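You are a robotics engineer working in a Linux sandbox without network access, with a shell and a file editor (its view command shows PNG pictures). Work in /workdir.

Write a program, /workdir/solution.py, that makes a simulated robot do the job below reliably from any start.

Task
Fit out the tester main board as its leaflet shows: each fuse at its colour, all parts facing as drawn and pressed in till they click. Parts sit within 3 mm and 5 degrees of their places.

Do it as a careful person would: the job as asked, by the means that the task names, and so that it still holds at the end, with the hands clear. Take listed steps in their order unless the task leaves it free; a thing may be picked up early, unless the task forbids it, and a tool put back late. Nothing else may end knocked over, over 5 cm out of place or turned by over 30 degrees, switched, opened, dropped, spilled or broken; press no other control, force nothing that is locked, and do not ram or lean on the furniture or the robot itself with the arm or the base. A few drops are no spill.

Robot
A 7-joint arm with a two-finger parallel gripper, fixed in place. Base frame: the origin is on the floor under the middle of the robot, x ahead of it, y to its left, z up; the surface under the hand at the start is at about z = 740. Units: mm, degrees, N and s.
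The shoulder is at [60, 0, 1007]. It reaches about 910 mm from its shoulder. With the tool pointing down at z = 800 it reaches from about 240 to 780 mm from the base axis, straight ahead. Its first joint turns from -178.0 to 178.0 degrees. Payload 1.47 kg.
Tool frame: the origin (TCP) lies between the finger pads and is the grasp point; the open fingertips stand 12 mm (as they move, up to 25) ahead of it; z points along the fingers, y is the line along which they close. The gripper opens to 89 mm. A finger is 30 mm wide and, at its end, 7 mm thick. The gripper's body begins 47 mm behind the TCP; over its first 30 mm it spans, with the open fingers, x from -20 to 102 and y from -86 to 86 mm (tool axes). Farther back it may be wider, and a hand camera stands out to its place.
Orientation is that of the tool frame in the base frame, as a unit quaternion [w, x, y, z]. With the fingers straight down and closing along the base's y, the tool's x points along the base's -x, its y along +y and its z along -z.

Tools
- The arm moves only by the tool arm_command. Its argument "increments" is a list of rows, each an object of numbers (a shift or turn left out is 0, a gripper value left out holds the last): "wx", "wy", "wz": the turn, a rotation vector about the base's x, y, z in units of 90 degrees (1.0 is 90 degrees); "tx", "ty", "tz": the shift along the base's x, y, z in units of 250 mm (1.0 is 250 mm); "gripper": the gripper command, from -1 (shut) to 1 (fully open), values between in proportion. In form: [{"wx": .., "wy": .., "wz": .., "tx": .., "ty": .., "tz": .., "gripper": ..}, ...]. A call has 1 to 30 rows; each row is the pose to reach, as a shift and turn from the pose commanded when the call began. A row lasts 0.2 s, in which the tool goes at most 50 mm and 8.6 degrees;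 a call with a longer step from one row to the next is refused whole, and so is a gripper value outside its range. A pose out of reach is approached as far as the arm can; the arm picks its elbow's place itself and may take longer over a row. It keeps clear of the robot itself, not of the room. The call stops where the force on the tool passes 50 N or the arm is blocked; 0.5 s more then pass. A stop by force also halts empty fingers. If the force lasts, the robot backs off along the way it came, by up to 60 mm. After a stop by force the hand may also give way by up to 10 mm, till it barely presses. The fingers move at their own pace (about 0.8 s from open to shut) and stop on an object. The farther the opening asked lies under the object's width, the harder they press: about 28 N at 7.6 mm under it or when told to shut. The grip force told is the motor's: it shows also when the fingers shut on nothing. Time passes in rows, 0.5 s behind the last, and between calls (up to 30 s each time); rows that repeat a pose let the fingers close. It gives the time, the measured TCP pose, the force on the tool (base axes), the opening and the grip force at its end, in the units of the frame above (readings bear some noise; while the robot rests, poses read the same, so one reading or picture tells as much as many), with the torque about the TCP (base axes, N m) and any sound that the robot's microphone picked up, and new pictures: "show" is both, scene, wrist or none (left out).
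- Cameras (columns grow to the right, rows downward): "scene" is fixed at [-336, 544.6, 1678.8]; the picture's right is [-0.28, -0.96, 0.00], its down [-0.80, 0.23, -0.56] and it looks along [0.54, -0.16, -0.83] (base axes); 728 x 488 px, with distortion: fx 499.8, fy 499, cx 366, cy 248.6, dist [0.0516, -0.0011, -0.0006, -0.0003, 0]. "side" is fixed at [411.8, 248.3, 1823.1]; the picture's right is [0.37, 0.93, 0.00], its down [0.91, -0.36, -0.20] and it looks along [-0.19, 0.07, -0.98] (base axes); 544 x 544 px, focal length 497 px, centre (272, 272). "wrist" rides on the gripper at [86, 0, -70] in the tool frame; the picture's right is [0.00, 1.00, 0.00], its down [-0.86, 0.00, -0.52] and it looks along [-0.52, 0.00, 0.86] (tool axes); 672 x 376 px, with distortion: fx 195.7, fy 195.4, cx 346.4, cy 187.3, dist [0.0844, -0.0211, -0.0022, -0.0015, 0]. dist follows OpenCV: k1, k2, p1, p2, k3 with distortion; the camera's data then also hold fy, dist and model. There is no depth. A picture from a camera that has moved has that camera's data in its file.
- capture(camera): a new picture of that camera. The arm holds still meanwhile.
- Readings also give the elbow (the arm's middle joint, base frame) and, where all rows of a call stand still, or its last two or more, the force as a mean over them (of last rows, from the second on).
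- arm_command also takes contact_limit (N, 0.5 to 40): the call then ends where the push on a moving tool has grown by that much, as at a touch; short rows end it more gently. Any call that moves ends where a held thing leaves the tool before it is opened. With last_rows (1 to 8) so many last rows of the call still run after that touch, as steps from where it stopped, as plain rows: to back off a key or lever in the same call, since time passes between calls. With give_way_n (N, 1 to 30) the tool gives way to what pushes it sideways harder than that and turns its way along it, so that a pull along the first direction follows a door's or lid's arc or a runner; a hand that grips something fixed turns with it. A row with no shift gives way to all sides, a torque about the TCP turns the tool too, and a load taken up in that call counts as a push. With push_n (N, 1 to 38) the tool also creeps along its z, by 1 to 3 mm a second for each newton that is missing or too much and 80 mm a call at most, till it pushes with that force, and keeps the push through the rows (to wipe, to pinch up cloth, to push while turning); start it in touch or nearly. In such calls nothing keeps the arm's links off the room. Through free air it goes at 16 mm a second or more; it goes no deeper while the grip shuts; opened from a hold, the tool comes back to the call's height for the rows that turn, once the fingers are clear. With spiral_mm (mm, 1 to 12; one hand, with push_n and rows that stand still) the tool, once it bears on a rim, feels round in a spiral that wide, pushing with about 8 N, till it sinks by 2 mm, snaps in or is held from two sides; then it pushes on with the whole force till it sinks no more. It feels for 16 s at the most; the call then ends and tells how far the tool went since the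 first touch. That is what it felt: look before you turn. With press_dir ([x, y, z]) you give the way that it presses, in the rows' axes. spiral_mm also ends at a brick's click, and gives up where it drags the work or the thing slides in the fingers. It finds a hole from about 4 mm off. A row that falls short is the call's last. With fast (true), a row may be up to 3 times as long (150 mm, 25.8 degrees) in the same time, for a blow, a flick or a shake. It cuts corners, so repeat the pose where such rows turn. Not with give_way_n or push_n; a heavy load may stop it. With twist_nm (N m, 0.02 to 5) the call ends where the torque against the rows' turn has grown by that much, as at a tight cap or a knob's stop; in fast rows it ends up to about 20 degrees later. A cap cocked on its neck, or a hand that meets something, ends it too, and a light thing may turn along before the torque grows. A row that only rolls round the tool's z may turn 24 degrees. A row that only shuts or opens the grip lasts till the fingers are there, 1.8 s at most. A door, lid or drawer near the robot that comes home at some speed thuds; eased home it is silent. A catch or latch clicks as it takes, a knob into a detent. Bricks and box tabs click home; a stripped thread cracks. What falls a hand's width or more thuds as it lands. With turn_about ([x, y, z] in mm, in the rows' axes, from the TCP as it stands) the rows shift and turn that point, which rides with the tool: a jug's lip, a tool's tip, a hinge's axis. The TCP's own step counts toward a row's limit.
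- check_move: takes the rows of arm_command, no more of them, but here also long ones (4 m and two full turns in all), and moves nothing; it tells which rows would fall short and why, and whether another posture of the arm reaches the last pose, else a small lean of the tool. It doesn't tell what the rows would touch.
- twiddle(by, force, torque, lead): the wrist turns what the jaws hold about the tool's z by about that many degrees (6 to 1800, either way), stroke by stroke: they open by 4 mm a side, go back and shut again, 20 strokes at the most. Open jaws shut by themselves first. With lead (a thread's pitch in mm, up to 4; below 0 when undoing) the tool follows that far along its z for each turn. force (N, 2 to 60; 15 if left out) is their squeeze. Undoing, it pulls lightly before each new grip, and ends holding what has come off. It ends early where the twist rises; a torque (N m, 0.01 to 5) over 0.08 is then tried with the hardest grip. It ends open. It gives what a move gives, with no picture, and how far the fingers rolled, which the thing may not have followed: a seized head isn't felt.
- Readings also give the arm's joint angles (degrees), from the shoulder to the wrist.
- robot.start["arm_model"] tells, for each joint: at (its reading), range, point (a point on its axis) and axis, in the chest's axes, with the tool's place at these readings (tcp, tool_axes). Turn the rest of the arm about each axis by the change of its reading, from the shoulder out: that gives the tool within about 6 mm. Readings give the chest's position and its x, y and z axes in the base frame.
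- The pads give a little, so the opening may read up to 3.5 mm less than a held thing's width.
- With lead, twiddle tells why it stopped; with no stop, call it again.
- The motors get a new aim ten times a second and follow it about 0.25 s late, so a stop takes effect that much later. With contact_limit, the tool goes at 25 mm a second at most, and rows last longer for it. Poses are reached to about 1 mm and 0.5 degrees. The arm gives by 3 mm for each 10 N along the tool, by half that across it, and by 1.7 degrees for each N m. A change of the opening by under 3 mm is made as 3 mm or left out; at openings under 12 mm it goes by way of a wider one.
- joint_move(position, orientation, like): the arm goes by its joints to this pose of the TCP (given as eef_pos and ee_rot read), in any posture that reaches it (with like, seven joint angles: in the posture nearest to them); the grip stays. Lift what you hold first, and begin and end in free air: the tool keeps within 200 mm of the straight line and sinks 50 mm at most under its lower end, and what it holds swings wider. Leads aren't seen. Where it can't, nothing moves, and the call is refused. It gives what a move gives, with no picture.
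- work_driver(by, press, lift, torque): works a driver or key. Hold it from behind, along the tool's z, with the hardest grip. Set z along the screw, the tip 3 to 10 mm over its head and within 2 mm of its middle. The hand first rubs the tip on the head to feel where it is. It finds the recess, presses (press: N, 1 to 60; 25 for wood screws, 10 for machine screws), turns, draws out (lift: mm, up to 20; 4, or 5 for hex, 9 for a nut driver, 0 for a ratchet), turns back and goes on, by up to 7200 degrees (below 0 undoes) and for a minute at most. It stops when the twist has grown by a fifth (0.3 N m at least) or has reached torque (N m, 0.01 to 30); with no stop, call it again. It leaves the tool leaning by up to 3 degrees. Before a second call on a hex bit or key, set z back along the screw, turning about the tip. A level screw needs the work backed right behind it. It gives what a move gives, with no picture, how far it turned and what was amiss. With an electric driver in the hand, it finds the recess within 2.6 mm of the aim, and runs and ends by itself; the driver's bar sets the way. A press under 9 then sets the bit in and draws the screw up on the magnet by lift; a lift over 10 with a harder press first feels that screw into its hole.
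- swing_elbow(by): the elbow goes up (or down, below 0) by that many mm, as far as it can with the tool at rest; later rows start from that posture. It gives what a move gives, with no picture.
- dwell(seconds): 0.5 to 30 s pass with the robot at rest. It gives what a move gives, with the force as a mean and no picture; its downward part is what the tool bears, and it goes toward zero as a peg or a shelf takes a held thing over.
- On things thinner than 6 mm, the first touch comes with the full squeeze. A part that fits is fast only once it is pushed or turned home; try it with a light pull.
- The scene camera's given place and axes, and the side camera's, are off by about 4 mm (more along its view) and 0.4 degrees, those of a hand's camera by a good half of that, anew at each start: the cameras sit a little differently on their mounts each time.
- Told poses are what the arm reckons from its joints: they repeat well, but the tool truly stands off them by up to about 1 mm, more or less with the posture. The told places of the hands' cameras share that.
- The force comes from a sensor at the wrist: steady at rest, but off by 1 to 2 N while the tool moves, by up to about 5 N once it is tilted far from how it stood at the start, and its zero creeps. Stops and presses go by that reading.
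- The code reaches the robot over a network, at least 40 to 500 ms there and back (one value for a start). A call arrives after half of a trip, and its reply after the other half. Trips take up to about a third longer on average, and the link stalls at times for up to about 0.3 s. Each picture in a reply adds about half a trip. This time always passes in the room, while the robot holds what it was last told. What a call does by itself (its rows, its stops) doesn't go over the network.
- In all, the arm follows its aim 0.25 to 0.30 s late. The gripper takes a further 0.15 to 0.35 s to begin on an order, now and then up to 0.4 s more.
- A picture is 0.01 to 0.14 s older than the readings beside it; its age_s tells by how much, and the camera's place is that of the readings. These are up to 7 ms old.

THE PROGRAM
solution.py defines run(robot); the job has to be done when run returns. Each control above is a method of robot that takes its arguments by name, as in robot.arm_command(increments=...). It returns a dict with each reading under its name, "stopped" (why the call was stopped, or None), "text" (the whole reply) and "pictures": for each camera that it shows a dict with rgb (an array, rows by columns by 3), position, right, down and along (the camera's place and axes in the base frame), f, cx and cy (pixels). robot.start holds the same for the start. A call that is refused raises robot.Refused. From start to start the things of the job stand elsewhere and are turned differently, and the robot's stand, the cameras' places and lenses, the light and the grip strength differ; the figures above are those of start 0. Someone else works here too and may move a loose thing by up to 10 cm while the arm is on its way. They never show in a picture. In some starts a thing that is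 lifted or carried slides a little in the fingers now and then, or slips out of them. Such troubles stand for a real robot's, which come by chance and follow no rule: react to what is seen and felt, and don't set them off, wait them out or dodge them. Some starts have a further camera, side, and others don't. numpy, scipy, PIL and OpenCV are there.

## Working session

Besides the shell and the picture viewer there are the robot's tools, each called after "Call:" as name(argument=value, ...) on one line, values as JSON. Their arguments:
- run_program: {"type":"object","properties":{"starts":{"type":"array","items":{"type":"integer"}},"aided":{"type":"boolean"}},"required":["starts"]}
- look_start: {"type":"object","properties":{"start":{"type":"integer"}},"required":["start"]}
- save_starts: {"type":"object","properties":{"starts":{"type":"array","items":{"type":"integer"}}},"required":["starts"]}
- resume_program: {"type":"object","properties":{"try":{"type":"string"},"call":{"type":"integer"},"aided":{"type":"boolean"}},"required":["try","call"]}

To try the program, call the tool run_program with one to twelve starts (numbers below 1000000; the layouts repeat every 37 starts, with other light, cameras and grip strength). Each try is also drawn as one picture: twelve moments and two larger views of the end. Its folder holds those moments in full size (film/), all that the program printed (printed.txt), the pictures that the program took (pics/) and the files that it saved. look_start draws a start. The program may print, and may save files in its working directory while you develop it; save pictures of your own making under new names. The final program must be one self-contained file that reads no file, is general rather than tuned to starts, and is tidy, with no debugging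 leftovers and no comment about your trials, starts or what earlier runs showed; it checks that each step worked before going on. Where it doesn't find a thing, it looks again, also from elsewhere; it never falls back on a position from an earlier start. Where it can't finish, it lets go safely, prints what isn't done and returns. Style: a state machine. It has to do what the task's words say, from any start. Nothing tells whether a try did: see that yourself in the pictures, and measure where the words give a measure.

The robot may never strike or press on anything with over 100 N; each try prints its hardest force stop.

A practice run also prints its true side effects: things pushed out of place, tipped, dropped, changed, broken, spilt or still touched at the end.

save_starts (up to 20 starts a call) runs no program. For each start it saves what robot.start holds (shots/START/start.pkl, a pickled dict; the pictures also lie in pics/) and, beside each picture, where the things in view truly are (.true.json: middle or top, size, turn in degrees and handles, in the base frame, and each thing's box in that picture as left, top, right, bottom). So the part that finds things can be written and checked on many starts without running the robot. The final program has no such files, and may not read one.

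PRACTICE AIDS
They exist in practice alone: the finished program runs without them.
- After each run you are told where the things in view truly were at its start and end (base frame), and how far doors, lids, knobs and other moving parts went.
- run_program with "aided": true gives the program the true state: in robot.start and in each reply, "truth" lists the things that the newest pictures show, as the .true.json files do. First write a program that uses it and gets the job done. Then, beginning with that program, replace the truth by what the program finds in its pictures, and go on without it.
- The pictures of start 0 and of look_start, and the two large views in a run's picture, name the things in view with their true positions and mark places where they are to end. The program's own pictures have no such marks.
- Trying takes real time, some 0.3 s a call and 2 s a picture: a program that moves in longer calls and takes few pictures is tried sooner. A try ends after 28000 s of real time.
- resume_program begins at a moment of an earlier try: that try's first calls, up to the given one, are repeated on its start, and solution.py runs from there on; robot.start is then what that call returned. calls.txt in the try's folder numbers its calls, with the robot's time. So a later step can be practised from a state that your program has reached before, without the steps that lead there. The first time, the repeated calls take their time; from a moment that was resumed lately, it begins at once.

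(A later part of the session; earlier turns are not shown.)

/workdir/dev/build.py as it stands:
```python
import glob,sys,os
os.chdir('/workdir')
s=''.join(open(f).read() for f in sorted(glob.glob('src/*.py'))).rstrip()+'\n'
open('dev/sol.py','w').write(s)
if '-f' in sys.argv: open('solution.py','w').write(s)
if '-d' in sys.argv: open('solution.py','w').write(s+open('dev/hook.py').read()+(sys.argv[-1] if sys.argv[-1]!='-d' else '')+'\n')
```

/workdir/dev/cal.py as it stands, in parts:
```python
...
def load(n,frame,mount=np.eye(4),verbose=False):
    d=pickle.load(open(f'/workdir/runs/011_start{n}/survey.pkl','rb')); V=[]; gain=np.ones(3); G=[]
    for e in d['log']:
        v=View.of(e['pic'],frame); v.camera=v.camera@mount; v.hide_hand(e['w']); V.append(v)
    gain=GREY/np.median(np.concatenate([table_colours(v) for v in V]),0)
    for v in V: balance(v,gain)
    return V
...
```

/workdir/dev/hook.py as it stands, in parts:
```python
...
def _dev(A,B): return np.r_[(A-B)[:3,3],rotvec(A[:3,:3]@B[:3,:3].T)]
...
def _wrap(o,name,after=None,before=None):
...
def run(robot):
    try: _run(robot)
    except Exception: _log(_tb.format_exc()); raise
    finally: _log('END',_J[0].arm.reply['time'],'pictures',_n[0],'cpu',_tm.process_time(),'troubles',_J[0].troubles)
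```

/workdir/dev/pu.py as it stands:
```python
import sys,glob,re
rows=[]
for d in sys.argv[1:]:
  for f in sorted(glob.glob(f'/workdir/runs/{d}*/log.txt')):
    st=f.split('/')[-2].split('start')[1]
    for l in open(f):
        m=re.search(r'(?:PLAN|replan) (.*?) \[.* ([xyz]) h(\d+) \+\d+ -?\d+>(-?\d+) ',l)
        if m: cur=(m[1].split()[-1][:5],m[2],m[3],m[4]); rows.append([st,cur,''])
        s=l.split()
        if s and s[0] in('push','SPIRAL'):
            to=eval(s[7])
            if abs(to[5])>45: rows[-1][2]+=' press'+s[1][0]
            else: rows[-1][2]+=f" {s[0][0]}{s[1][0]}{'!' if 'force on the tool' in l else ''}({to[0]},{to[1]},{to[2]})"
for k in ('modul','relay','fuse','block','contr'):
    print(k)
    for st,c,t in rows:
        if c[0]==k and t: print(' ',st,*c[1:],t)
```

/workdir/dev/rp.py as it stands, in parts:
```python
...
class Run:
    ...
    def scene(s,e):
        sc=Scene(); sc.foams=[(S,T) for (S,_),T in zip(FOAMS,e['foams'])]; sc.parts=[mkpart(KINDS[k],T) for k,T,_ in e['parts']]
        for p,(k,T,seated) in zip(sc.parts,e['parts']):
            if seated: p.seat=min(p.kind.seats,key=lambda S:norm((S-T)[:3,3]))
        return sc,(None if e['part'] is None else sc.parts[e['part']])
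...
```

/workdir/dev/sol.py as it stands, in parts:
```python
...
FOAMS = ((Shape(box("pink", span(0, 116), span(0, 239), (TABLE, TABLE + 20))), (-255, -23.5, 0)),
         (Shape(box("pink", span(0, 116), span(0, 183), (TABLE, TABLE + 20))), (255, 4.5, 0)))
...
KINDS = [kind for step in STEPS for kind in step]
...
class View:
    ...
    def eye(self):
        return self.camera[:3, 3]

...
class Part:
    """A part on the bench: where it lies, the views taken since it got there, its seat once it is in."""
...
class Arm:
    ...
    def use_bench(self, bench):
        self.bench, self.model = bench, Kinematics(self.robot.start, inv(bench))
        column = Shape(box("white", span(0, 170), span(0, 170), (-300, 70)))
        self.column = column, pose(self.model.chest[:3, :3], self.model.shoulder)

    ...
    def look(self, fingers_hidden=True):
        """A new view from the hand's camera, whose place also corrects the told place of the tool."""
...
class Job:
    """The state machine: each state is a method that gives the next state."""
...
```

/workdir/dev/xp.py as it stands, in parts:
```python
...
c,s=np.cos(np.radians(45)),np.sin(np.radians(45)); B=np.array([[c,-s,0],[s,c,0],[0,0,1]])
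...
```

View /tmp/a.png

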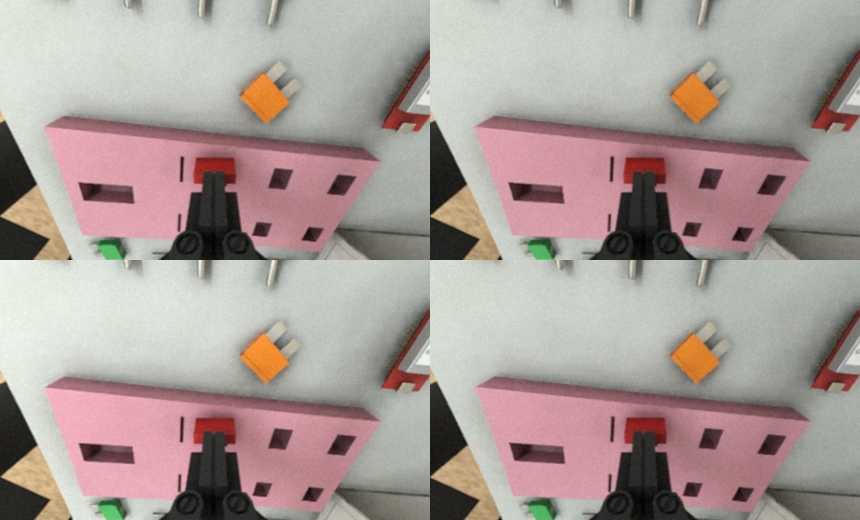

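```bash
cd /workdir && cat >> dev/hook.py <<'E'
def _restore(robot,run,n,shot=None):
    """a Job in the state of look n of an earlier run"""
    import glob,os
    d=glob.glob(f'/workdir/runs/{run}')[0]; f=open(d+'/events.pkl','rb')
    while True:
        e=_pk.load(f)
        if e['tag']=='look' and e['n']==n: break
    s0=_pk.load(open(d+'/start.pkl' if os.path.exists(d+'/start.pkl') else f"/workdir/shots/{run.split('start')[1]}/start.pkl",'rb'))
    for k in ('arm_model','chest axes','chest position'): robot.start[k]=s0[k]
    j=Job(robot); a=j.arm; a.use_bench(e['bench']); a.mount,a.gain=e['mount'],e['gain']; j.surveys=1
    j.scene.foams=[(S,T) for (S,_),T in zip(FOAMS,e['foams'])]
    for k,T,seated in e['parts']:
        p=Part(KINDS[k],type('F',(),dict(pose=T,quality=4,lead=999,score=9))(),[]); p.examined=True; j.scene.parts.append(p)
        if seated: p.seat=min(p.kind.seats,key=lambda S:norm((S-T)[:3,3]))
    a.look(); j.e=e; j.part=None if e['part'] is None else j.scene.parts[e['part']]
    return j
_wrap(Job,'__init__',lambda r,pre,t,j,robot:_pk.dump({k:v for k,v in robot.start.items() if k!='pictures'},open('start.pkl','wb')))
def _sh(t,a,ref=np.eye(4)):
    r=a.reply; print(t,_dev(a.tool,ref).round(1),(a.bench[:3,:3].T@r['contact_force']).round(1),a.width,round(r['time']),(r['stopped'] or '')[:50],*[l for l in r['text'].split('\n') if l.startswith('heard')])
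E
cat > dev/call.py <<'E'
import sys,glob
d=glob.glob(f'/workdir/runs/{sys.argv[1]}')[0]; c=[l.split()[0] for l in open(d+'/calls.txt') if 'capture' in l]
print([(n,c[int(n)-1]) for n in sys.argv[2:]])
E
python3 dev/call.py 015_start7 139; python3 dev/build.py -d '
def run(robot):
    j=_restore(robot,"015_start7",139); a=j.arm; p=j.part; rel=a.relief(j.scene.bodies())
    j.scene.confirm(p,a.look()); P=p.pose; print(P.round(1))
    R=np.diag([-1.,1,-1]); off=6
    opts=[P@pose(about(Z,y)@R,(sx*off,0,0.8+finger_tip(8))) for y,sx in ((0,1),(180,-1))]
    a.grip(22); a.aim(np.array(opts),rel); g=min(opts,key=lambda T:angle_between(T,a.tool)); 
    a.line(lifted(g,25)); a.look(); a.ease_to(g,4); _sh("at",a,g); a.grip(0); _sh("shut",a,g); a.look()
    pivot=apply(g,np.array([[-16,0,finger_tip(8)+1]]))[0]; axis=g[:3,1]*(1 if (about(g[:3,1],10)@(g[:3,3]*(1,1,0)-pivot*(1,1,0)))[2]>0 else -1)
    for ang in range(8,57,8):
        T=pose(about(axis,ang),pivot)@pose(p=-pivot)@g
        a.line(T,5); _sh(ang,a,T)
        if ang in (24,56): a.look()
    a.line(lifted(a.tool,20),10); _sh("up",a,T); a.look()
    a.line(lifted(a.tool,20),10); _sh("up",a,T); a.look()
'
```

```text
[('139', '641')]
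```

Call:
resume_program(try="015_start7", call=641)

```text
start 7: the program ran to its end; ended at 1014 s after 22 calls; force stops 1, the hardest at 50 N; side effects: none; picture: runs/019_start7/film.png
truly, at the start (base frame, mm): load module middle [556.0, 337.0, 752.0], turned 135.0 degrees; load module middle [482.0, 98.0, 754.0], turned 88.0 degrees; load module middle [721.0, 250.0, 754.0], turned -129.0 degrees; load module middle [486.0, 213.0, 756.0], turned -169.0 degrees; blue relay middle [306.0, 633.0, 751.0], turned -138.0 degrees; blue relay middle [393.0, 212.0, 751.0], turned -144.0 degrees; blue relay middle [52.0, 516.0, 751.0], turned -41.0 degrees; blue relay middle [179.0, 640.0, 751.0], turned 126.0 degrees; green blade fuse middle [195.0, 367.0, 744.0], turned 146.0 degrees; red blade fuse middle [169.0, 549.0, 765.0], turned 51.0 degrees; yellow blade fuse middle [290.0, 475.0, 750.0], turned 32.0 degrees; orange blade fuse middle [158.0, 612.0, 744.0], turned 7.0 degrees; green terminal block middle [563.0, 272.0, 747.0], turned -54.0 degrees; green terminal block middle [657.0, 283.0, 747.0], turned 55.0 degrees; green terminal block middle [370.0, 251.0, 755.0], turned 46.0 degrees; green terminal block middle [649.0, 68.0, 747.0], turned -161.0 degrees
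truly, at the end (base frame, mm): load module middle [443.0, 396.0, 770.0], turned -45.0 degrees; load module middle [403.0, 435.0, 770.0], turned -45.0 degrees; load module middle [364.0, 475.0, 770.0], turned -45.0 degrees; load module middle [483.0, 355.0, 770.0], turned -45.0 degrees; blue relay middle [455.0, 328.0, 778.0], turned -45.0 degrees; blue relay middle [337.0, 447.0, 778.0], turned -45.0 degrees; blue relay middle [376.0, 408.0, 778.0], turned -45.0 degrees; blue relay middle [416.0, 368.0, 778.0], turned -45.0 degrees; green blade fuse middle [195.0, 367.0, 744.0], turned 146.0 degrees; red blade fuse middle [167.0, 547.0, 798.0], turned 51.0 degrees; yellow blade fuse middle [290.0, 475.0, 750.0], turned 32.0 degrees; orange blade fuse middle [158.0, 612.0, 744.0], turned 7.0 degrees; green terminal block middle [563.0, 272.0, 747.0], turned -54.0 degrees; green terminal block middle [657.0, 283.0, 747.0], turned 55.0 degrees; green terminal block middle [370.0, 251.0, 755.0], turned 46.0 degrees; green terminal block middle [649.0, 68.0, 747.0], turned -161.0 degrees
[[-1.000e-01 -1.000e+00  0.000e+00 -2.976e+02]
 [ 1.000e+00 -1.000e-01  0.000e+00 -2.610e+01]
 [-0.000e+00  0.000e+00  1.000e+00  6.300e+00]
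 [ 0.000e+00  0.000e+00  0.000e+00  1.000e+00]]
at [ 0.  -0.6  0.3 -0.  -0.1  0. ] [-0.1  0.1  0.1] 22.1 1002 
shut [ 0.  -0.8  0.6 -0.2 -0.2  0. ] [ 2.1  0.6 -0.4] 8.9 1003 
8 [-0.2 -0.  -0.5 -0.   0.3  0.1] [ 1.4  1.  -1. ] 8.2 1004 
16 [ 0.6  0.8  0.5 -0.1 -0.  -0. ] [-0.4 -0.4  1.5] 8.9 1005 
24 [ 0.1 -0.4 -0.4 -0.1 -0.2  0.1] [ 0.3  1.  -1.9] 8.9 1006 
32 [-0.  -0.2  0.1  0.   0.2 -0.4] [-0.7 -1.   1.7] 9.2 1007 
40 [-1.7 -0.   0.2  0.1  0.2  0.1] [ 0.   0.3 -1.5] 8.9 1008 
48 [ 1.8  0.  -0.5 -0.2 -0.3  0. ] [ 1.3  1.7 -1. ] 8.9 1010 
56 [-0.5 -0.5 -0.1  0.1  0.4  0.3] [-0.2 -0.5  0.3] 9.2 1011 
up [ 0.3 -0.2 18.9 -0.1  0.2  0.2] [-0.9 -1.2 -0.5] 8.9 1012 
up [-0.4  0.9 40.7  0.1  0.4  0.3] [-1.3 -0.6 -0.8] 9.2 1014
```

```bash
cd /workdir && cat > dev/last.py <<'E'
import cv2,glob,sys,numpy as np
d=sorted(glob.glob('/workdir/runs/0*'))[-1] if len(sys.argv)<3 else glob.glob('/workdir/runs/'+sys.argv[2])[0]; n=int(sys.argv[1])
f=sorted(glob.glob(d+'/pics/*wrist.png'))[-n:]; im=[cv2.imread(x)[30:290,160:530] for x in f]; im+=[im[0]*0]*(-len(im)%3)
cv2.imwrite('/tmp/a.png',np.vstack([np.hstack(im[i:i+3]) for i in range(0,len(im),3)]))
E
python3 dev/last.py 6
```

```text
(no output)
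```

View /tmp/a.png

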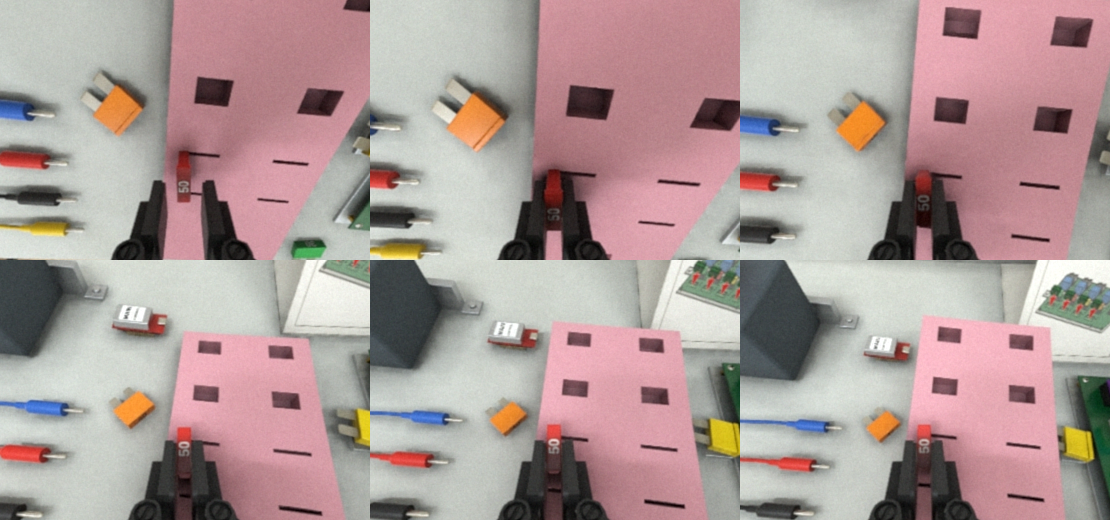

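```bash
cd /workdir && python3 dev/build.py -d '
def run(robot):
    j=_restore(robot,"015_start7",139); a=j.arm; p=j.part; rel=a.relief(j.scene.bodies())
    j.scene.confirm(p,a.look()); P=p.pose
    R=np.diag([-1.,1,-1])
    opts=[P@pose(about(Z,y)@R,(0,0,0.5+finger_tip(29))) for y in (90,-90)]
    g=min(opts,key=lambda T:angle_between(T,a.tool)); 
    a.line(lifted(g,25)); a.ease_to(lifted(g,-1),4); _sh("at",a,g); a.grip(0); _sh("shut",a,g); a.look()
    side=g[:3,1]*np.sign(-g[1,1])
    pivot=P[:3,3]+21.5*side; axis=np.cross(Z,side)
    for ang in range(6,43,6):
        T=lifted(pose(about(axis,ang),pivot)@pose(p=-pivot)@g,-2)
        a.line(T,5); _sh(ang,a,T)
        if ang in (12,24,42): a.look()
    a.grip(40); a.look(); a.line(lifted(a.tool,30),10); _sh("up",a,T); a.look()
'
```

```text
(no output)
```

Call:
resume_program(try="015_start7", call=641)

```text
start 7: the program ran to its end; ended at 1010 s after 20 calls; force stops 0; side effects: none; picture: runs/020_start7/film.png
truly, at the start (base frame, mm): load module middle [556.0, 337.0, 752.0], turned 135.0 degrees; load module middle [482.0, 98.0, 754.0], turned 88.0 degrees; load module middle [721.0, 250.0, 754.0], turned -129.0 degrees; load module middle [486.0, 213.0, 756.0], turned -169.0 degrees; blue relay middle [306.0, 633.0, 751.0], turned -138.0 degrees; blue relay middle [393.0, 212.0, 751.0], turned -144.0 degrees; blue relay middle [52.0, 516.0, 751.0], turned -41.0 degrees; blue relay middle [179.0, 640.0, 751.0], turned 126.0 degrees; green blade fuse middle [195.0, 367.0, 744.0], turned 146.0 degrees; red blade fuse middle [169.0, 549.0, 765.0], turned 51.0 degrees; yellow blade fuse middle [290.0, 475.0, 750.0], turned 32.0 degrees; orange blade fuse middle [158.0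, 612.0, 744.0], turned 7.0 degrees; green terminal block middle [563.0, 272.0, 747.0], turned -54.0 degrees; green terminal block middle [657.0, 283.0, 747.0], turned 55.0 degrees; green terminal block middle [370.0, 251.0, 755.0], turned 46.0 degrees; green terminal block middle [649.0, 68.0, 747.0], turned -161.0 degrees
truly, at the end (base frame, mm): load module middle [443.0, 396.0, 770.0], turned -45.0 degrees; load module middle [403.0, 435.0, 770.0], turned -45.0 degrees; load module middle [364.0, 475.0, 770.0], turned -45.0 degrees; load module middle [483.0, 355.0, 770.0], turned -45.0 degrees; blue relay middle [455.0, 328.0, 778.0], turned -45.0 degrees; blue relay middle [337.0, 447.0, 778.0], turned -45.0 degrees; blue relay middle [376.0, 408.0, 778.0], turned -45.0 degrees; blue relay middle [416.0, 368.0, 778.0], turned -45.0 degrees; green blade fuse middle [195.0, 367.0, 744.0], turned 146.0 degrees; red blade fuse middle [175.0, 569.0, 765.0], turned 50.0 degrees; yellow blade fuse middle [290.0, 475.0, 750.0], turned 32.0 degrees; orange blade fuse middle [158.0, 612.0, 744.0], turned 7.0 degrees; green terminal block middle [563.0, 272.0, 747.0], turned -54.0 degrees; green terminal block middle [657.0, 283.0, 747.0], turned 55.0 degrees; green terminal block middle [370.0, 251.0, 755.0], turned 46.0 degrees; green terminal block middle [649.0, 68.0, 747.0], turned -161.0 degrees
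at [-0.2 -0.4 -1.6 -0.2  0.3 -0.3] [0.4 0.1 1.9] 42.9 998 
shut [-1.  -0.1 -0.2 -0.2  0.3 -0.4] [-0.2  1.5  4.2] 28.7 999 
6 [ 0.2  0.1  1.1 -0.8 -0.2  0.2] [1.1 3.  4.2] 30.7 1000 
12 [-0.1  0.7  1.7  0.6  0.1 -0. ] [-0.1  3.1  5.8] 31.7 1001 
18 [-0.7  1.1  1.3  0.   0.2  0.3] [-1.1  1.7  9.1] 32.3 1002 
24 [-1.8  0.5  2.5  0.6  0.6 -0.1] [-2.3  2.1 15.8] 32.7 1003 
30 [-3.8  2.1  7.5  0.2  0.8 -0. ] [ 0.3  0.4 -0. ] 0.0 1004 stopped in row 2: the held thing left the tool; th
36 [ 1.9 -0.6  0.2 -0.7 -0.1 -0.1] [ 0.6 -0.1 -0.6] 0.0 1006 
42 [-1.4  0.2 -0.3  0.1 -0.2  0.1] [ 0.1  0.3 -0.1] 0.0 1007 
up [-2.6 -0.3 29.3  0.1 -0.1  0.1] [-0.2  0.1 -0.2] 39.9 1010
```

```bash
cd /workdir && python3 dev/last.py 6
```

```text
(no output)
```

View /tmp/a.png

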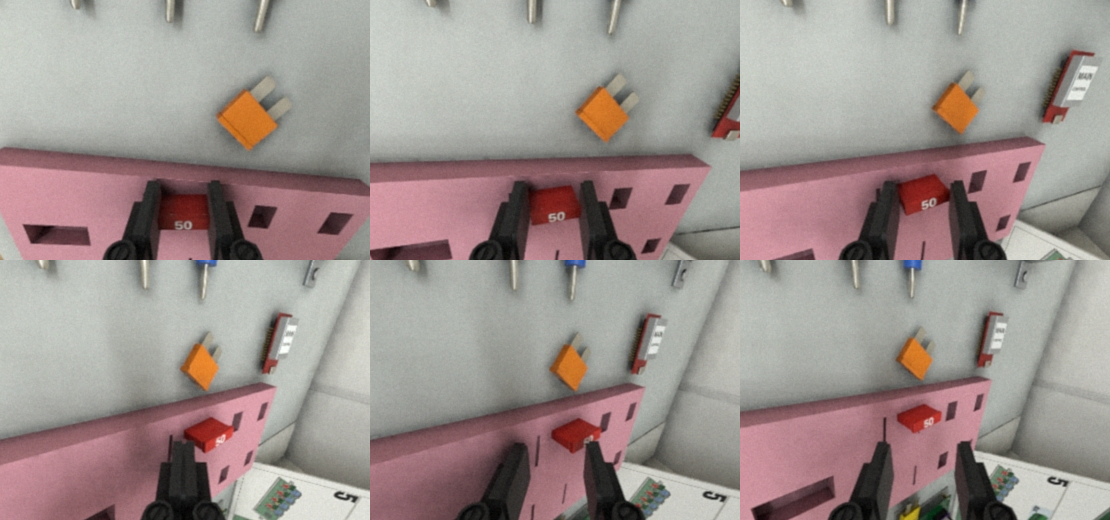

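```bash
cd /workdir && grep "red fuse\|TROUBLE\|!!" runs/015_start7/log.txt | awk '/1295s/{p=1} p' | grep -v "!!.*left the tool" | sed 's/the commanded pose is now the measured one//; s/the held thing left the tool/LEFT/' | cut -c1-105 | head -40
```

```text
[1295s] PLAN red fuse [-282,21,10] up[0.0,0.0,1.0] x h12 +14 1>0 s3.7 IN -52 cpu2 q 4.05 l 1418
  TROUBLE stopped on the way [-206,10,109] w 0.00 the force on the tool passed its limit at 50 N (the rea
    new red fuse [-241,73,43] [1,0,-0] q 2.56 l 1307
[1318s] PLAN red fuse [-241,73,43] up[1.0,0.0,-0.0] y h13 +14 60>-30 s0.5 IN -52 cpu2 q 2.56 l 1307
  EXAMINE [-241,73,43] [207, 208, 209] cpu1 dropped [('red fuse', [-241.0, 74.0, 43.0], np.float64(2.2))]
    new red fuse [-245,70,36] [-0.2,0,1] q 3.16 l 864
[1340s] PLAN red fuse [-245,70,36] up[-0.2,0.0,1.0] x h12 +14 -13>0 s3.5 IN -52 cpu2 q 3.16 l 864
  TROUBLE stopped on the way [-102,22.7,94] w 0.00 LEFT;  [60,19,-0,113,-6,48,6]
    new red fuse [-121,105,20.4] [0.4,0.8,0.5] q 2.56 l 363
[1365s] PLAN red fuse [-121,105,20] up[0.4,0.8,0.5] x h8 +14 -38>30 s-1.3 IN -52 cpu1 q 2.56 l 363
  EXAMINE [-121,105,20.4] [217, 218, 219] cpu11 dropped [('red fuse', [-122.0, 109.0, 21.0], np.float64(1
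    new red fuse [-238,16.8,52] [-0.4,-0.9,0.1] q 2.47 l 1942
[1453s] PLAN red fuse [-226,124,44] up[-0.2,-0.5,-0.8] x h6 +14 38>-26 s-0.0 park[-297,-41]up[0,-1,0] cpu
  EXAMINE [-226,124,44] [243, 244, 245] cpu6 dropped [('red fuse', [-230.0, 127.0, 47.0], np.float64(0.4)
    new red fuse [-247,124,31] [0.2,-0,1] q 3.41 l 833
[1534s] PLAN red fuse [-247,124,31] up[0.2,-0.0,1.0] x h11 +14 12>8 s2.9 IN -52 cpu2 q 3.41 l 833
  TROUBLE stopped on the way [-225,98,94] w 0.00 LEFT;  [72,36,-2,88,-11,53,25]
    new red fuse [-234,122,33] [0.2,-0,1] q 3.36 l 934
[1560s] PLAN red fuse [-234,122,33] up[0.2,-0.0,1.0] x h10 +14 13>8 s3.0 IN -52 cpu2 q 3.36 l 934
  TROUBLE stopped on the way [-240,110,94] w 0.00 LEFT;  [74,41,-3,79,-12,58,25]
    new red fuse [-235,123,33] [0.2,-0,1] q 3.27 l 960
[1584s] PLAN red fuse [-235,123,33] up[0.2,-0.0,1.0] x h11 +14 -11>0 s2.8 IN -52 cpu2 q 3.27 l 960
  TROUBLE stopped on the way [-243,110,149] w 0.00 LEFT;  [73,46,-3,60,-8,78,22]
    new red fuse [-255,76,7.7] [-0,1,0.1] q 2.40 l 1996
  TROUBLE the fingers missed the green fuse [-156,-120,13] w 0.00  [63,11,7,143,-10,24,63]
[2024s] PLAN red fuse [-140,106,8] up[0.8,-0.6,-0.1] z h5 +14 6>-30 s-7.6 park[-249,-102]up[1,0,0] cpu3 q
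  EXAMINE [-140,106,7.6] [313, 314, 315] cpu1 dropped [('red fuse', [-140.0, 106.0, 8.0], np.float64(2.1)
    new red fuse [-250,137,36] [0,1,0.1] q 2.97 l 2419
[2035s] PLAN red fuse [-250,137,36] up[0.0,1.0,0.1] x h11 +14 11>11 s-2.0 park[-329,5]up[0,1,0] cpu1 q 2.
  TROUBLE the fingers met something on their way to the red fuse [-246,142,98] w 41.20 stopped in row 1: 
  EXAMINE [-246,142,0] [317, 318, 319] cpu17 dropped [('red fuse', [-251.0, 133.0, 42.0], np.float64(-0.8
    new red fuse [-116,49,38] [0.2,0.9,-0.3] q 2.25 l 1350
[2063s] PLAN red fuse [-116,49,38] up[0.2,0.9,-0.3] x h9 +14 19>-3 s1.5 park[-185,-56]up[0,1,0] cpu1 q 2.
  EXAMINE [-116,49,38] [320, 321, 322] cpu15 dropped [('red fuse', [-118.0, 56.0, 42.0], np.float64(0.1))
    new red fuse [-129,107,40] [-0,1,0.1] q 2.16 l 3
[2091s] PLAN red fuse [-129,107,40] up[-0.0,1.0,0.1] x h7 +14 18>18 s0.8 park[-243,-104]up[0,1,0] cpu0 q 
  EXAMINE [-129,107,40] [323, 324, 325] cpu2 dropped [('red fuse', [-130.0, 108.0, 40.0], np.float64(1.3)
    new red fuse [-134,108,12.8] [-0,-1,-0.2] q 2.11 l 1634
[2113s] PLAN red fuse [-134,108,13] up[-0.0,-1.0,-0.2] z h5 +14 12>3 s-2.5 park[-181,-62]up[0,-1,0] cpu1 
  EXAMINE [-134,108,12.8] [327, 328, 329] cpu14 dropped [('red fuse', [-137.0, 112.0, 15.0], np.float64(1
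```

View /workdir/runs/015_start7/film.png

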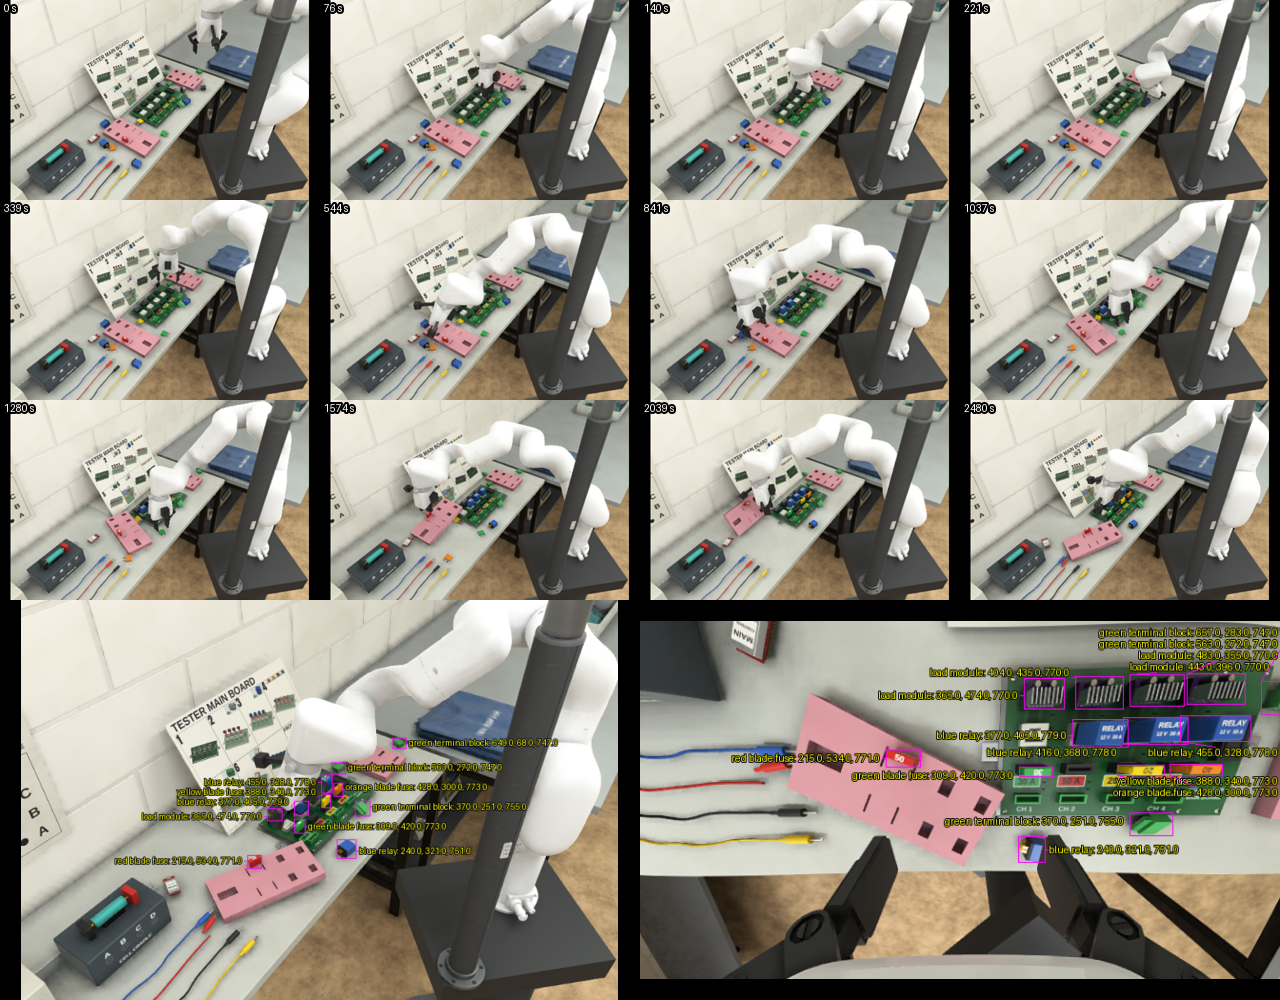

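```bash
cd /workdir
python3 dev/build.py -d '
def run(robot):
    j=_restore(robot,"015_start7",139); a=j.arm; p=j.part; rel=a.relief(j.scene.bodies())
    j.scene.confirm(p,a.look()); P=p.pose
    R=np.diag([-1.,1,-1])
    opts=[P@pose(about(Z,y)@R,(0,0,0.5+finger_tip(29))) for y in (90,-90)]
    g=min(opts,key=lambda T:angle_between(T,a.tool)); 
    a.line(lifted(g,25)); a.ease_to(lifted(g,-1),4); a.grip(0); _sh("shut",a,g); a.look()
    side=g[:3,1]*np.sign(-g[1,1])
    def lever(ang):
        s=side*np.sign(ang); pivot=P[:3,3]+21.5*s; return lifted(pose(about(np.cross(Z,s),abs(ang)),pivot)@pose(p=-pivot)@g,-2)
    a.line(lever(5),5); a.line(lever(10),5); _sh(10,a,lever(10))
    for i in range(3): a.reply=robot.dwell(seconds=30); _sh("dwell",a,lever(10))
    a.look()
    for i in range(4):
        for ang in (0.1,-10,0.1,10): a.line(lever(ang),5)
        _sh("rock",a,lever(10))
    a.look(); a.line(g,5); a.grip(40); a.line(lifted(a.tool,30),10); a.look()
'
```

```text
(no output)
```

Call:
resume_program(try="015_start7", call=641)

```text
start 7: the program ran to its end; ended at 1103 s after 33 calls; force stops 1, the hardest at 50 N; side effects: none; picture: runs/021_start7/film.png
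truly, at the start (base frame, mm): load module middle [556.0, 337.0, 752.0], turned 135.0 degrees; load module middle [482.0, 98.0, 754.0], turned 88.0 degrees; load module middle [721.0, 250.0, 754.0], turned -129.0 degrees; load module middle [486.0, 213.0, 756.0], turned -169.0 degrees; blue relay middle [306.0, 633.0, 751.0], turned -138.0 degrees; blue relay middle [393.0, 212.0, 751.0], turned -144.0 degrees; blue relay middle [52.0, 516.0, 751.0], turned -41.0 degrees; blue relay middle [179.0, 640.0, 751.0], turned 126.0 degrees; green blade fuse middle [195.0, 367.0, 744.0], turned 146.0 degrees; red blade fuse middle [169.0, 549.0, 765.0], turned 51.0 degrees; yellow blade fuse middle [290.0, 475.0, 750.0], turned 32.0 degrees; orange blade fuse middle [158.0, 612.0, 744.0], turned 7.0 degrees; green terminal block middle [563.0, 272.0, 747.0], turned -54.0 degrees; green terminal block middle [657.0, 283.0, 747.0], turned 55.0 degrees; green terminal block middle [370.0, 251.0, 755.0], turned 46.0 degrees; green terminal block middle [649.0, 68.0, 747.0], turned -161.0 degrees
truly, at the end (base frame, mm): load module middle [443.0, 396.0, 770.0], turned -45.0 degrees; load module middle [403.0, 435.0, 770.0], turned -45.0 degrees; load module middle [364.0, 475.0, 770.0], turned -45.0 degrees; load module middle [483.0, 355.0, 770.0], turned -45.0 degrees; blue relay middle [455.0, 328.0, 778.0], turned -45.0 degrees; blue relay middle [337.0, 447.0, 778.0], turned -45.0 degrees; blue relay middle [376.0, 408.0, 778.0], turned -45.0 degrees; blue relay middle [416.0, 368.0, 778.0], turned -45.0 degrees; green blade fuse middle [195.0, 367.0, 744.0], turned 146.0 degrees; red blade fuse middle [151.0, 560.0, 765.0], turned 51.0 degrees; yellow blade fuse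 middle [290.0, 475.0, 750.0], turned 32.0 degrees; orange blade fuse middle [147.0, 618.0, 744.0], turned 1.0 degrees; green terminal block middle [563.0, 272.0, 747.0], turned -54.0 degrees; green terminal block middle [657.0, 283.0, 747.0], turned 55.0 degrees; green terminal block middle [370.0, 251.0, 755.0], turned 46.0 degrees; green terminal block middle [649.0, 68.0, 747.0], turned -161.0 degrees
shut [-0.7  0.8 -0.2  0.1  0.4 -0.4] [-0.8  1.1  0.8] 29.0 1000 
10 [-1.4  0.1  1.9  0.3  0.5 -0.1] [1.4 2.  4.8] 31.7 1002 
dwell [-1.2 -0.4 -0.3 -0.2  0.5 -0.1] [-0.1  0.2  0.5] 0.0 1021 the force on the tool passed its limit at 50 N (th
dwell [-1.7  0.4  1.4  0.   0.5 -0.1] [ 0.1  0.2 -0.1] 0.0 1051 
dwell [-1.7  0.4  1.4  0.   0.5 -0.1] [ 0.1  0.2 -0. ] 0.0 1082 
rock [ 0.1  0.4 -0.6 -0.2  0.2 -0.1] [ 0.3 -0.   0. ] 0.0 1086 
rock [-0.3  0.  -0.1  0.2 -0.1 -0.1] [ 0.1  0.4 -0. ] 0.0 1090 
rock [ 0.2  1.1 -0.3 -0.2 -0.1 -0.2] [-0.1  0.5 -0. ] 0.0 1094 
rock [ 0.  -0.4  0.1 -0.2 -0.1  0.3] [ 0.1  0.1 -0. ] 0.0 1099
```

```bash
cd /workdir && python3 dev/last.py 3
```

```text
(no output)
```

View /tmp/a.png

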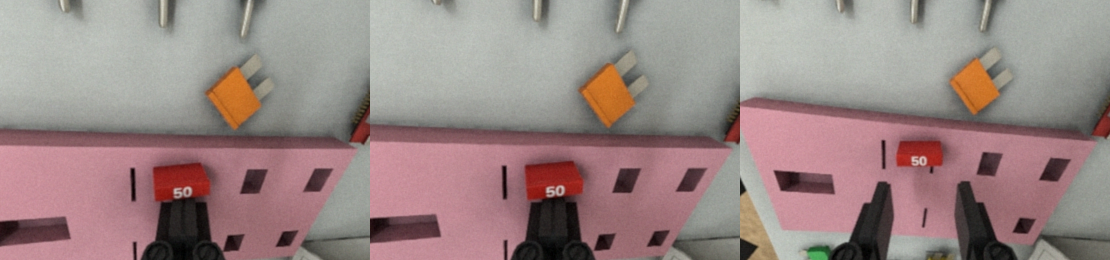

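```bash
cd /workdir && python3 dev/build.py -d '
def run(robot):
    j=Job(robot); a=j.arm; j.find_board(); j.survey()
    for p in j.scene.parts:
        if p.kind.reversible and p.pose[2,2]>.9 and p.middle[2]>7 and p.middle[0]<-190:
            F=j.scene.foams[0][1]; Q=inv(F)@p.pose; yaw=np.degrees(np.arctan2(Q[1,0],Q[0,0])); print(p.kind.name,Q[:3,3].round(1),round(yaw,1))
            if abs((yaw+90)%180-90)<20: continue
            j.plan=Planner(a,j.scene,p).find_picks().plan(p.kind.seats); j.approach()
            g=p.pose@j.plan.grasp["pose"]; a.ease_to(g,4); a.grip(0); _sh("shut",a,g); a.look()
            for h in (8,16,24): a.line(lifted(g,h),8); _sh(h,a,g)
            a.look(); a.line(lifted(g,45),12); _sh(45,a,g); a.look(); a.line(lifted(g,14),12); a.grip(45); a.line(lifted(g,60)); return
'
```

```text
(no output)
```

Call:
run_program(starts=[1,9,20,13])

```text
start 1: the program ran to its end; ended at 96 s after 56 calls; force stops 0; side effects: none; picture: runs/022_start1/film.png
truly, at the start (base frame, mm): load module middle [697.0, 373.0, 754.0], turned 45.0 degrees; load module middle [547.0, 410.0, 754.0], turned -148.0 degrees; load module middle [672.0, 245.0, 754.0], turned 60.0 degrees; load module middle [359.0, 380.0, 754.0], turned -124.0 degrees; blue relay middle [327.0, 783.0, 751.0], turned 78.0 degrees; blue relay middle [105.0, 677.0, 751.0], turned 135.0 degrees; blue relay middle [250.0, 495.0, 751.0], turned -10.0 degrees; blue relay middle [317.0, 633.0, 760.0], turned 172.0 degrees; green blade fuse middle [194.0, 531.0, 744.0], turned -30.0 degrees; red blade fuse middle [71.0, 651.0, 744.0], turned -45.0 degrees; yellow blade fuse middle [231.0, 646.0, 765.0], turned -45.0 degrees; orange blade fuse middle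 [172.0, 661.0, 765.0], turned -128.0 degrees; green terminal block middle [551.0, 169.0, 747.0], turned 85.0 degrees; green terminal block middle [465.0, 519.0, 768.0], turned 38.0 degrees; green terminal block middle [389.0, 316.0, 747.0], turned 162.0 degrees; green terminal block middle [496.0, 389.0, 759.0], turned 142.0 degrees
truly, at the end (base frame, mm): load module middle [697.0, 373.0, 754.0], turned 45.0 degrees; load module middle [547.0, 410.0, 754.0], turned -148.0 degrees; load module middle [672.0, 245.0, 754.0], turned 60.0 degrees; load module middle [359.0, 380.0, 754.0], turned -124.0 degrees; blue relay middle [327.0, 783.0, 751.0], turned 78.0 degrees; blue relay middle [105.0, 677.0, 751.0], turned 135.0 degrees; blue relay middle [250.0, 495.0, 751.0], turned -10.0 degrees; blue relay middle [317.0, 633.0, 760.0], turned 172.0 degrees; green blade fuse middle [194.0, 531.0, 744.0], turned -30.0 degrees; red blade fuse middle [71.0, 651.0, 744.0], turned -45.0 degrees; yellow blade fuse middle [235.0, 642.0, 765.0], turned -45.0 degrees; orange blade fuse middle [176.0, 656.0, 769.0], turned -128.0 degrees; green terminal block middle [551.0, 169.0, 747.0], turned 85.0 degrees; green terminal block middle [465.0, 519.0, 768.0], turned 38.0 degrees; green terminal block middle [389.0, 316.0, 747.0], turned 162.0 degrees; green terminal block middle [496.0, 389.0, 759.0], turned 142.0 degrees
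yellow fuse [31.6  8.7  6. ] -179.9
orange fuse [-20.6 -22.6   6.4] -83.5
shut [ 0.  -0.8 -0.3 -0.2  0.   0.1] [ 0.7 -0.8  2.1] 29.2 88 
8 [ 0.6  0.4  8.1  0.5 -0.1 -0.4] [ 0.8 -0.  -0.6] 29.2 89 
16 [-0.1 -0.1 15.  -0.4  0.4  0.4] [-0.5 -0.1 -0.5] 29.2 90 
24 [ 0.1  0.4 24.1  0.3 -0.1  0.1] [ 0.1 -0.6  1.3] 29.2 91 
45 [-0.9 -0.4 45.  -0.1 -0.  -0. ] [-0.5 -0.1 -0.6] 29.2 92

start 9: the program ran to its end; ended at 102 s after 55 calls; force stops 0; side effects: none; picture: runs/022_start9/film.png
truly, at the start (base frame, mm): load module middle [513.0, -61.0, 754.0], turned 178.0 degrees; load module middle [295.0, 18.0, 754.0], turned -121.0 degrees; load module middle [388.0, -49.0, 752.0], turned 161.0 degrees; load module middle [327.0, -219.0, 754.0], turned -125.0 degrees; blue relay middle [304.0, 275.0, 751.0], turned 148.0 degrees; blue relay middle [323.0, 134.0, 754.0], turned -61.0 degrees; blue relay middle [301.0, 174.0, 751.0], turned 62.0 degrees; blue relay middle [337.0, 478.0, 754.0], turned 11.0 degrees; green blade fuse middle [383.0, 343.0, 765.0], turned -90.0 degrees; red blade fuse middle [405.0, 492.0, 744.0], turned -38.0 degrees; yellow blade fuse middle [369.0, 298.0, 744.0], turned 85.0 degrees; orange blade fuse middle [469.0, 397.0, 765.0], turned -1.0 degrees; green terminal block middle [548.0, -184.0, 747.0], turned 96.0 degrees; green terminal block middle [444.0, -225.0, 747.0], turned 78.0 degrees; green terminal block middle [288.0, -88.0, 747.0], turned 90.0 degrees; green terminal block middle [272.0, -144.0, 747.0], turned 0.0 degrees
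truly, at the end (base frame, mm): load module middle [513.0, -61.0, 754.0], turned 178.0 degrees; load module middle [295.0, 18.0, 754.0], turned -121.0 degrees; load module middle [388.0, -49.0, 752.0], turned 161.0 degrees; load module middle [327.0, -219.0, 754.0], turned -125.0 degrees; blue relay middle [304.0, 275.0, 751.0], turned 148.0 degrees; blue relay middle [323.0, 134.0, 754.0], turned -61.0 degrees; blue relay middle [301.0, 174.0, 751.0], turned 62.0 degrees; blue relay middle [337.0, 478.0, 754.0], turned 11.0 degrees; green blade fuse middle [382.0, 344.0, 765.0], turned -90.0 degrees; red blade fuse middle [405.0, 492.0, 744.0], turned -38.0 degrees; yellow blade fuse middle [369.0, 298.0, 744.0], turned 85.0 degrees; orange blade fuse middle [469.0, 397.0, 765.0], turned -1.0 degrees; green terminal block middle [548.0, -184.0, 747.0], turned 96.0 degrees; green terminal block middle [444.0, -225.0, 747.0], turned 78.0 degrees; green terminal block middle [288.0, -88.0, 747.0], turned 90.0 degrees; green terminal block middle [272.0, -144.0, 747.0], turned 0.0 degrees
green fuse [ 32.3 -28.4   6.3] -0.3
orange fuse [-21.7  57.6   6.2] -91.2
shut [-1.1  0.2  0.2  0.2  0.   0.3] [0.1 0.6 0.5] 29.2 92 
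8 [ 1.  -0.3  7.   0.2  0.  -0.3] [ 0.2 -0.1 -0.6] 29.2 94 
16 [-0.9  0.8 16.9 -0.3  0.2  0.2] [ 0.1  0.1 -0.8] 29.2 95 
24 [ 0.9 -0.9 23.9 -0.1 -0.2 -0.2] [ 0.1  0.1 -0.4] 29.2 96 
45 [-0.1  0.3 44.9  0.1 -0.   0.3] [-0.   0.2 -1. ] 29.2 98

start 20: the program ran to its end; ended at 100 s after 55 calls; force stops 0; side effects: none; picture: runs/022_start20/film.png
truly, at the start (base frame, mm): load module middle [447.0, 157.0, 754.0], turned 18.0 degrees; load module middle [636.0, 226.0, 754.0], turned -158.0 degrees; load module middle [296.0, 308.0, 754.0], turned -70.0 degrees; load module middle [498.0, 345.0, 752.0], turned 32.0 degrees; blue relay middle [173.0, 742.0, 751.0], turned 129.0 degrees; blue relay middle [377.0, 569.0, 765.0], turned -129.0 degrees; blue relay middle [277.0, 598.0, 756.0], turned -144.0 degrees; blue relay middle [297.0, 779.0, 751.0], turned -89.0 degrees; green blade fuse middle [138.0, 583.0, 765.0], turned 45.0 degrees; red blade fuse middle [151.0, 655.0, 765.0], turned -45.0 degrees; yellow blade fuse middle [256.0, 377.0, 744.0], turned -129.0 degrees; orange blade fuse middle [12.0, 607.0, 744.0], turned 30.0 degrees; green terminal block middle [659.0, 389.0, 747.0], turned -16.0 degrees; green terminal block middle [406.0, 370.0, 761.0], turned 122.0 degrees; green terminal block middle [543.0, 156.0, 747.0], turned -154.0 degrees; green terminal block middle [701.0, 319.0, 747.0], turned 69.0 degrees
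truly, at the end (base frame, mm): load module middle [447.0, 157.0, 754.0], turned 18.0 degrees; load module middle [636.0, 226.0, 754.0], turned -158.0 degrees; load module middle [296.0, 308.0, 754.0], turned -70.0 degrees; load module middle [498.0, 345.0, 752.0], turned 32.0 degrees; blue relay middle [173.0, 742.0, 751.0], turned 129.0 degrees; blue relay middle [377.0, 569.0, 765.0], turned -129.0 degrees; blue relay middle [277.0, 598.0, 756.0], turned -144.0 degrees; blue relay middle [297.0, 779.0, 751.0], turned -89.0 degrees; green blade fuse middle [138.0, 583.0, 765.0], turned 45.0 degrees; red blade fuse middle [151.0, 655.0, 765.0], turned -45.0 degrees; yellow blade fuse middle [256.0, 377.0, 744.0], turned -129.0 degrees; orange blade fuse middle [12.0, 607.0, 744.0], turned 30.0 degrees; green terminal block middle [659.0, 389.0, 747.0], turned -16.0 degrees; green terminal block middle [406.0, 370.0, 761.0], turned 122.0 degrees; green terminal block middle [543.0, 156.0, 747.0], turned -154.0 degrees; green terminal block middle [701.0, 319.0, 747.0], turned 69.0 degrees
green fuse [ 10.1 -51.5   6.5] -90.3
shut [ 0.2  0.  -0.3 -0.  -0.   0.3] [-0.1 -0.2  0.3] 29.2 91 
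8 [-0.2 -0.3  7.9 -0.1  0.1  0.3] [ 0.4 -0.2 -0.8] 29.2 92 
16 [-0.1  0.1 15.5  0.3  0.2 -0.2] [ 0.6 -0.  -0.7] 29.2 93 
24 [ 0.1 -0.1 24.5 -0.2  0.  -0.2] [ 0.2 -0.1 -0.7] 29.2 94 
45 [ 0.3  0.7 44.3  0.3 -0.4  0.3] [ 0.5 -0.1 -0.7] 29.2 96

start 13: the program ran to its end; ended at 114 s after 56 calls; force stops 0; side effects: none; picture: runs/022_start13/film.png
truly, at the start (base frame, mm): load module middle [281.0, -87.0, 754.0], turned 93.0 degrees; load module middle [603.0, -199.0, 754.0], turned -114.0 degrees; load module middle [343.0, -103.0, 756.0], turned -130.0 degrees; load module middle [528.0, -300.0, 754.0], turned -132.0 degrees; blue relay middle [430.0, 94.0, 775.0], turned 180.0 degrees; blue relay middle [576.0, 405.0, 751.0], turned -44.0 degrees; blue relay middle [290.0, 137.0, 751.0], turned -130.0 degrees; blue relay middle [318.0, 30.0, 751.0], turned -44.0 degrees; green blade fuse middle [309.0, 310.0, 765.0], turned -167.0 degrees; red blade fuse middle [469.0, 405.0, 744.0], turned 10.0 degrees; yellow blade fuse middle [419.0, 287.0, 765.0], turned -81.0 degrees; orange blade fuse middle [322.0, 392.0, 744.0], turned 37.0 degrees; green terminal block middle [511.0, -23.0, 761.0], turned 35.0 degrees; green terminal block middle [302.0, -206.0, 747.0], turned -10.0 degrees; green terminal block middle [349.0, -309.0, 747.0], turned 136.0 degrees; green terminal block middle [379.0, -267.0, 747.0], turned -109.0 degrees
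truly, at the end (base frame, mm): load module middle [281.0, -87.0, 754.0], turned 93.0 degrees; load module middle [603.0, -199.0, 754.0], turned -114.0 degrees; load module middle [343.0, -103.0, 756.0], turned -130.0 degrees; load module middle [528.0, -300.0, 754.0], turned -132.0 degrees; blue relay middle [430.0, 94.0, 775.0], turned 180.0 degrees; blue relay middle [576.0, 405.0, 751.0], turned -44.0 degrees; blue relay middle [290.0, 137.0, 751.0], turned -130.0 degrees; blue relay middle [318.0, 30.0, 751.0], turned -44.0 degrees; green blade fuse middle [308.0, 309.0, 765.0], turned -167.0 degrees; red blade fuse middle [469.0, 405.0, 744.0], turned 10.0 degrees; yellow blade fuse middle [419.0, 287.0, 765.0], turned -81.0 degrees; orange blade fuse middle [322.0, 392.0, 744.0], turned 37.0 degrees; green terminal block middle [511.0, -23.0, 761.0], turned 35.0 degrees; green terminal block middle [302.0, -206.0, 747.0], turned -10.0 degrees; green terminal block middle [349.0, -309.0, 747.0], turned 136.0 degrees; green terminal block middle [379.0, -267.0, 747.0], turned -109.0 degrees
yellow fuse [32.5  8.5  6.4] 0.6
green fuse [ -8.5 -96.3   6.3] 94.7
shut [-0.   0.3  0.1 -0.1  0.5  0.3] [-0.   0.2 -0. ] 29.1 102 
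8 [ 0.  -0.6  8.1  0.2 -0.   0. ] [ 0.4  0.4 -0.3] 29.1 104 
16 [-0.7  0.4 16.5 -0.2 -0.3  0. ] [ 0.2  0.4 -0.5] 29.1 105 
24 [ 0.1 -0.3 23.1  0.2 -0.  -0.1] [ 0.  -0.2 -0.5] 29.1 107 
45 [ 0.6  0.4 45.5  0.2 -0.  -0.1] [ 0.2  0.  -0.5] 29.1 109
```

```bash
cd /workdir && python3 -c "
import cv2,glob,numpy as np
rows=[]
for s in (1,9,20,13):
    f=sorted(glob.glob(f'runs/022_start{s}/pics/*wrist.png'))[-3:]; rows.append(np.hstack([cv2.imread(x)[70:290,160:530] for x in f]))
cv2.imwrite('/tmp/a.png',np.vstack(rows))"
```

```text
(no output)
```

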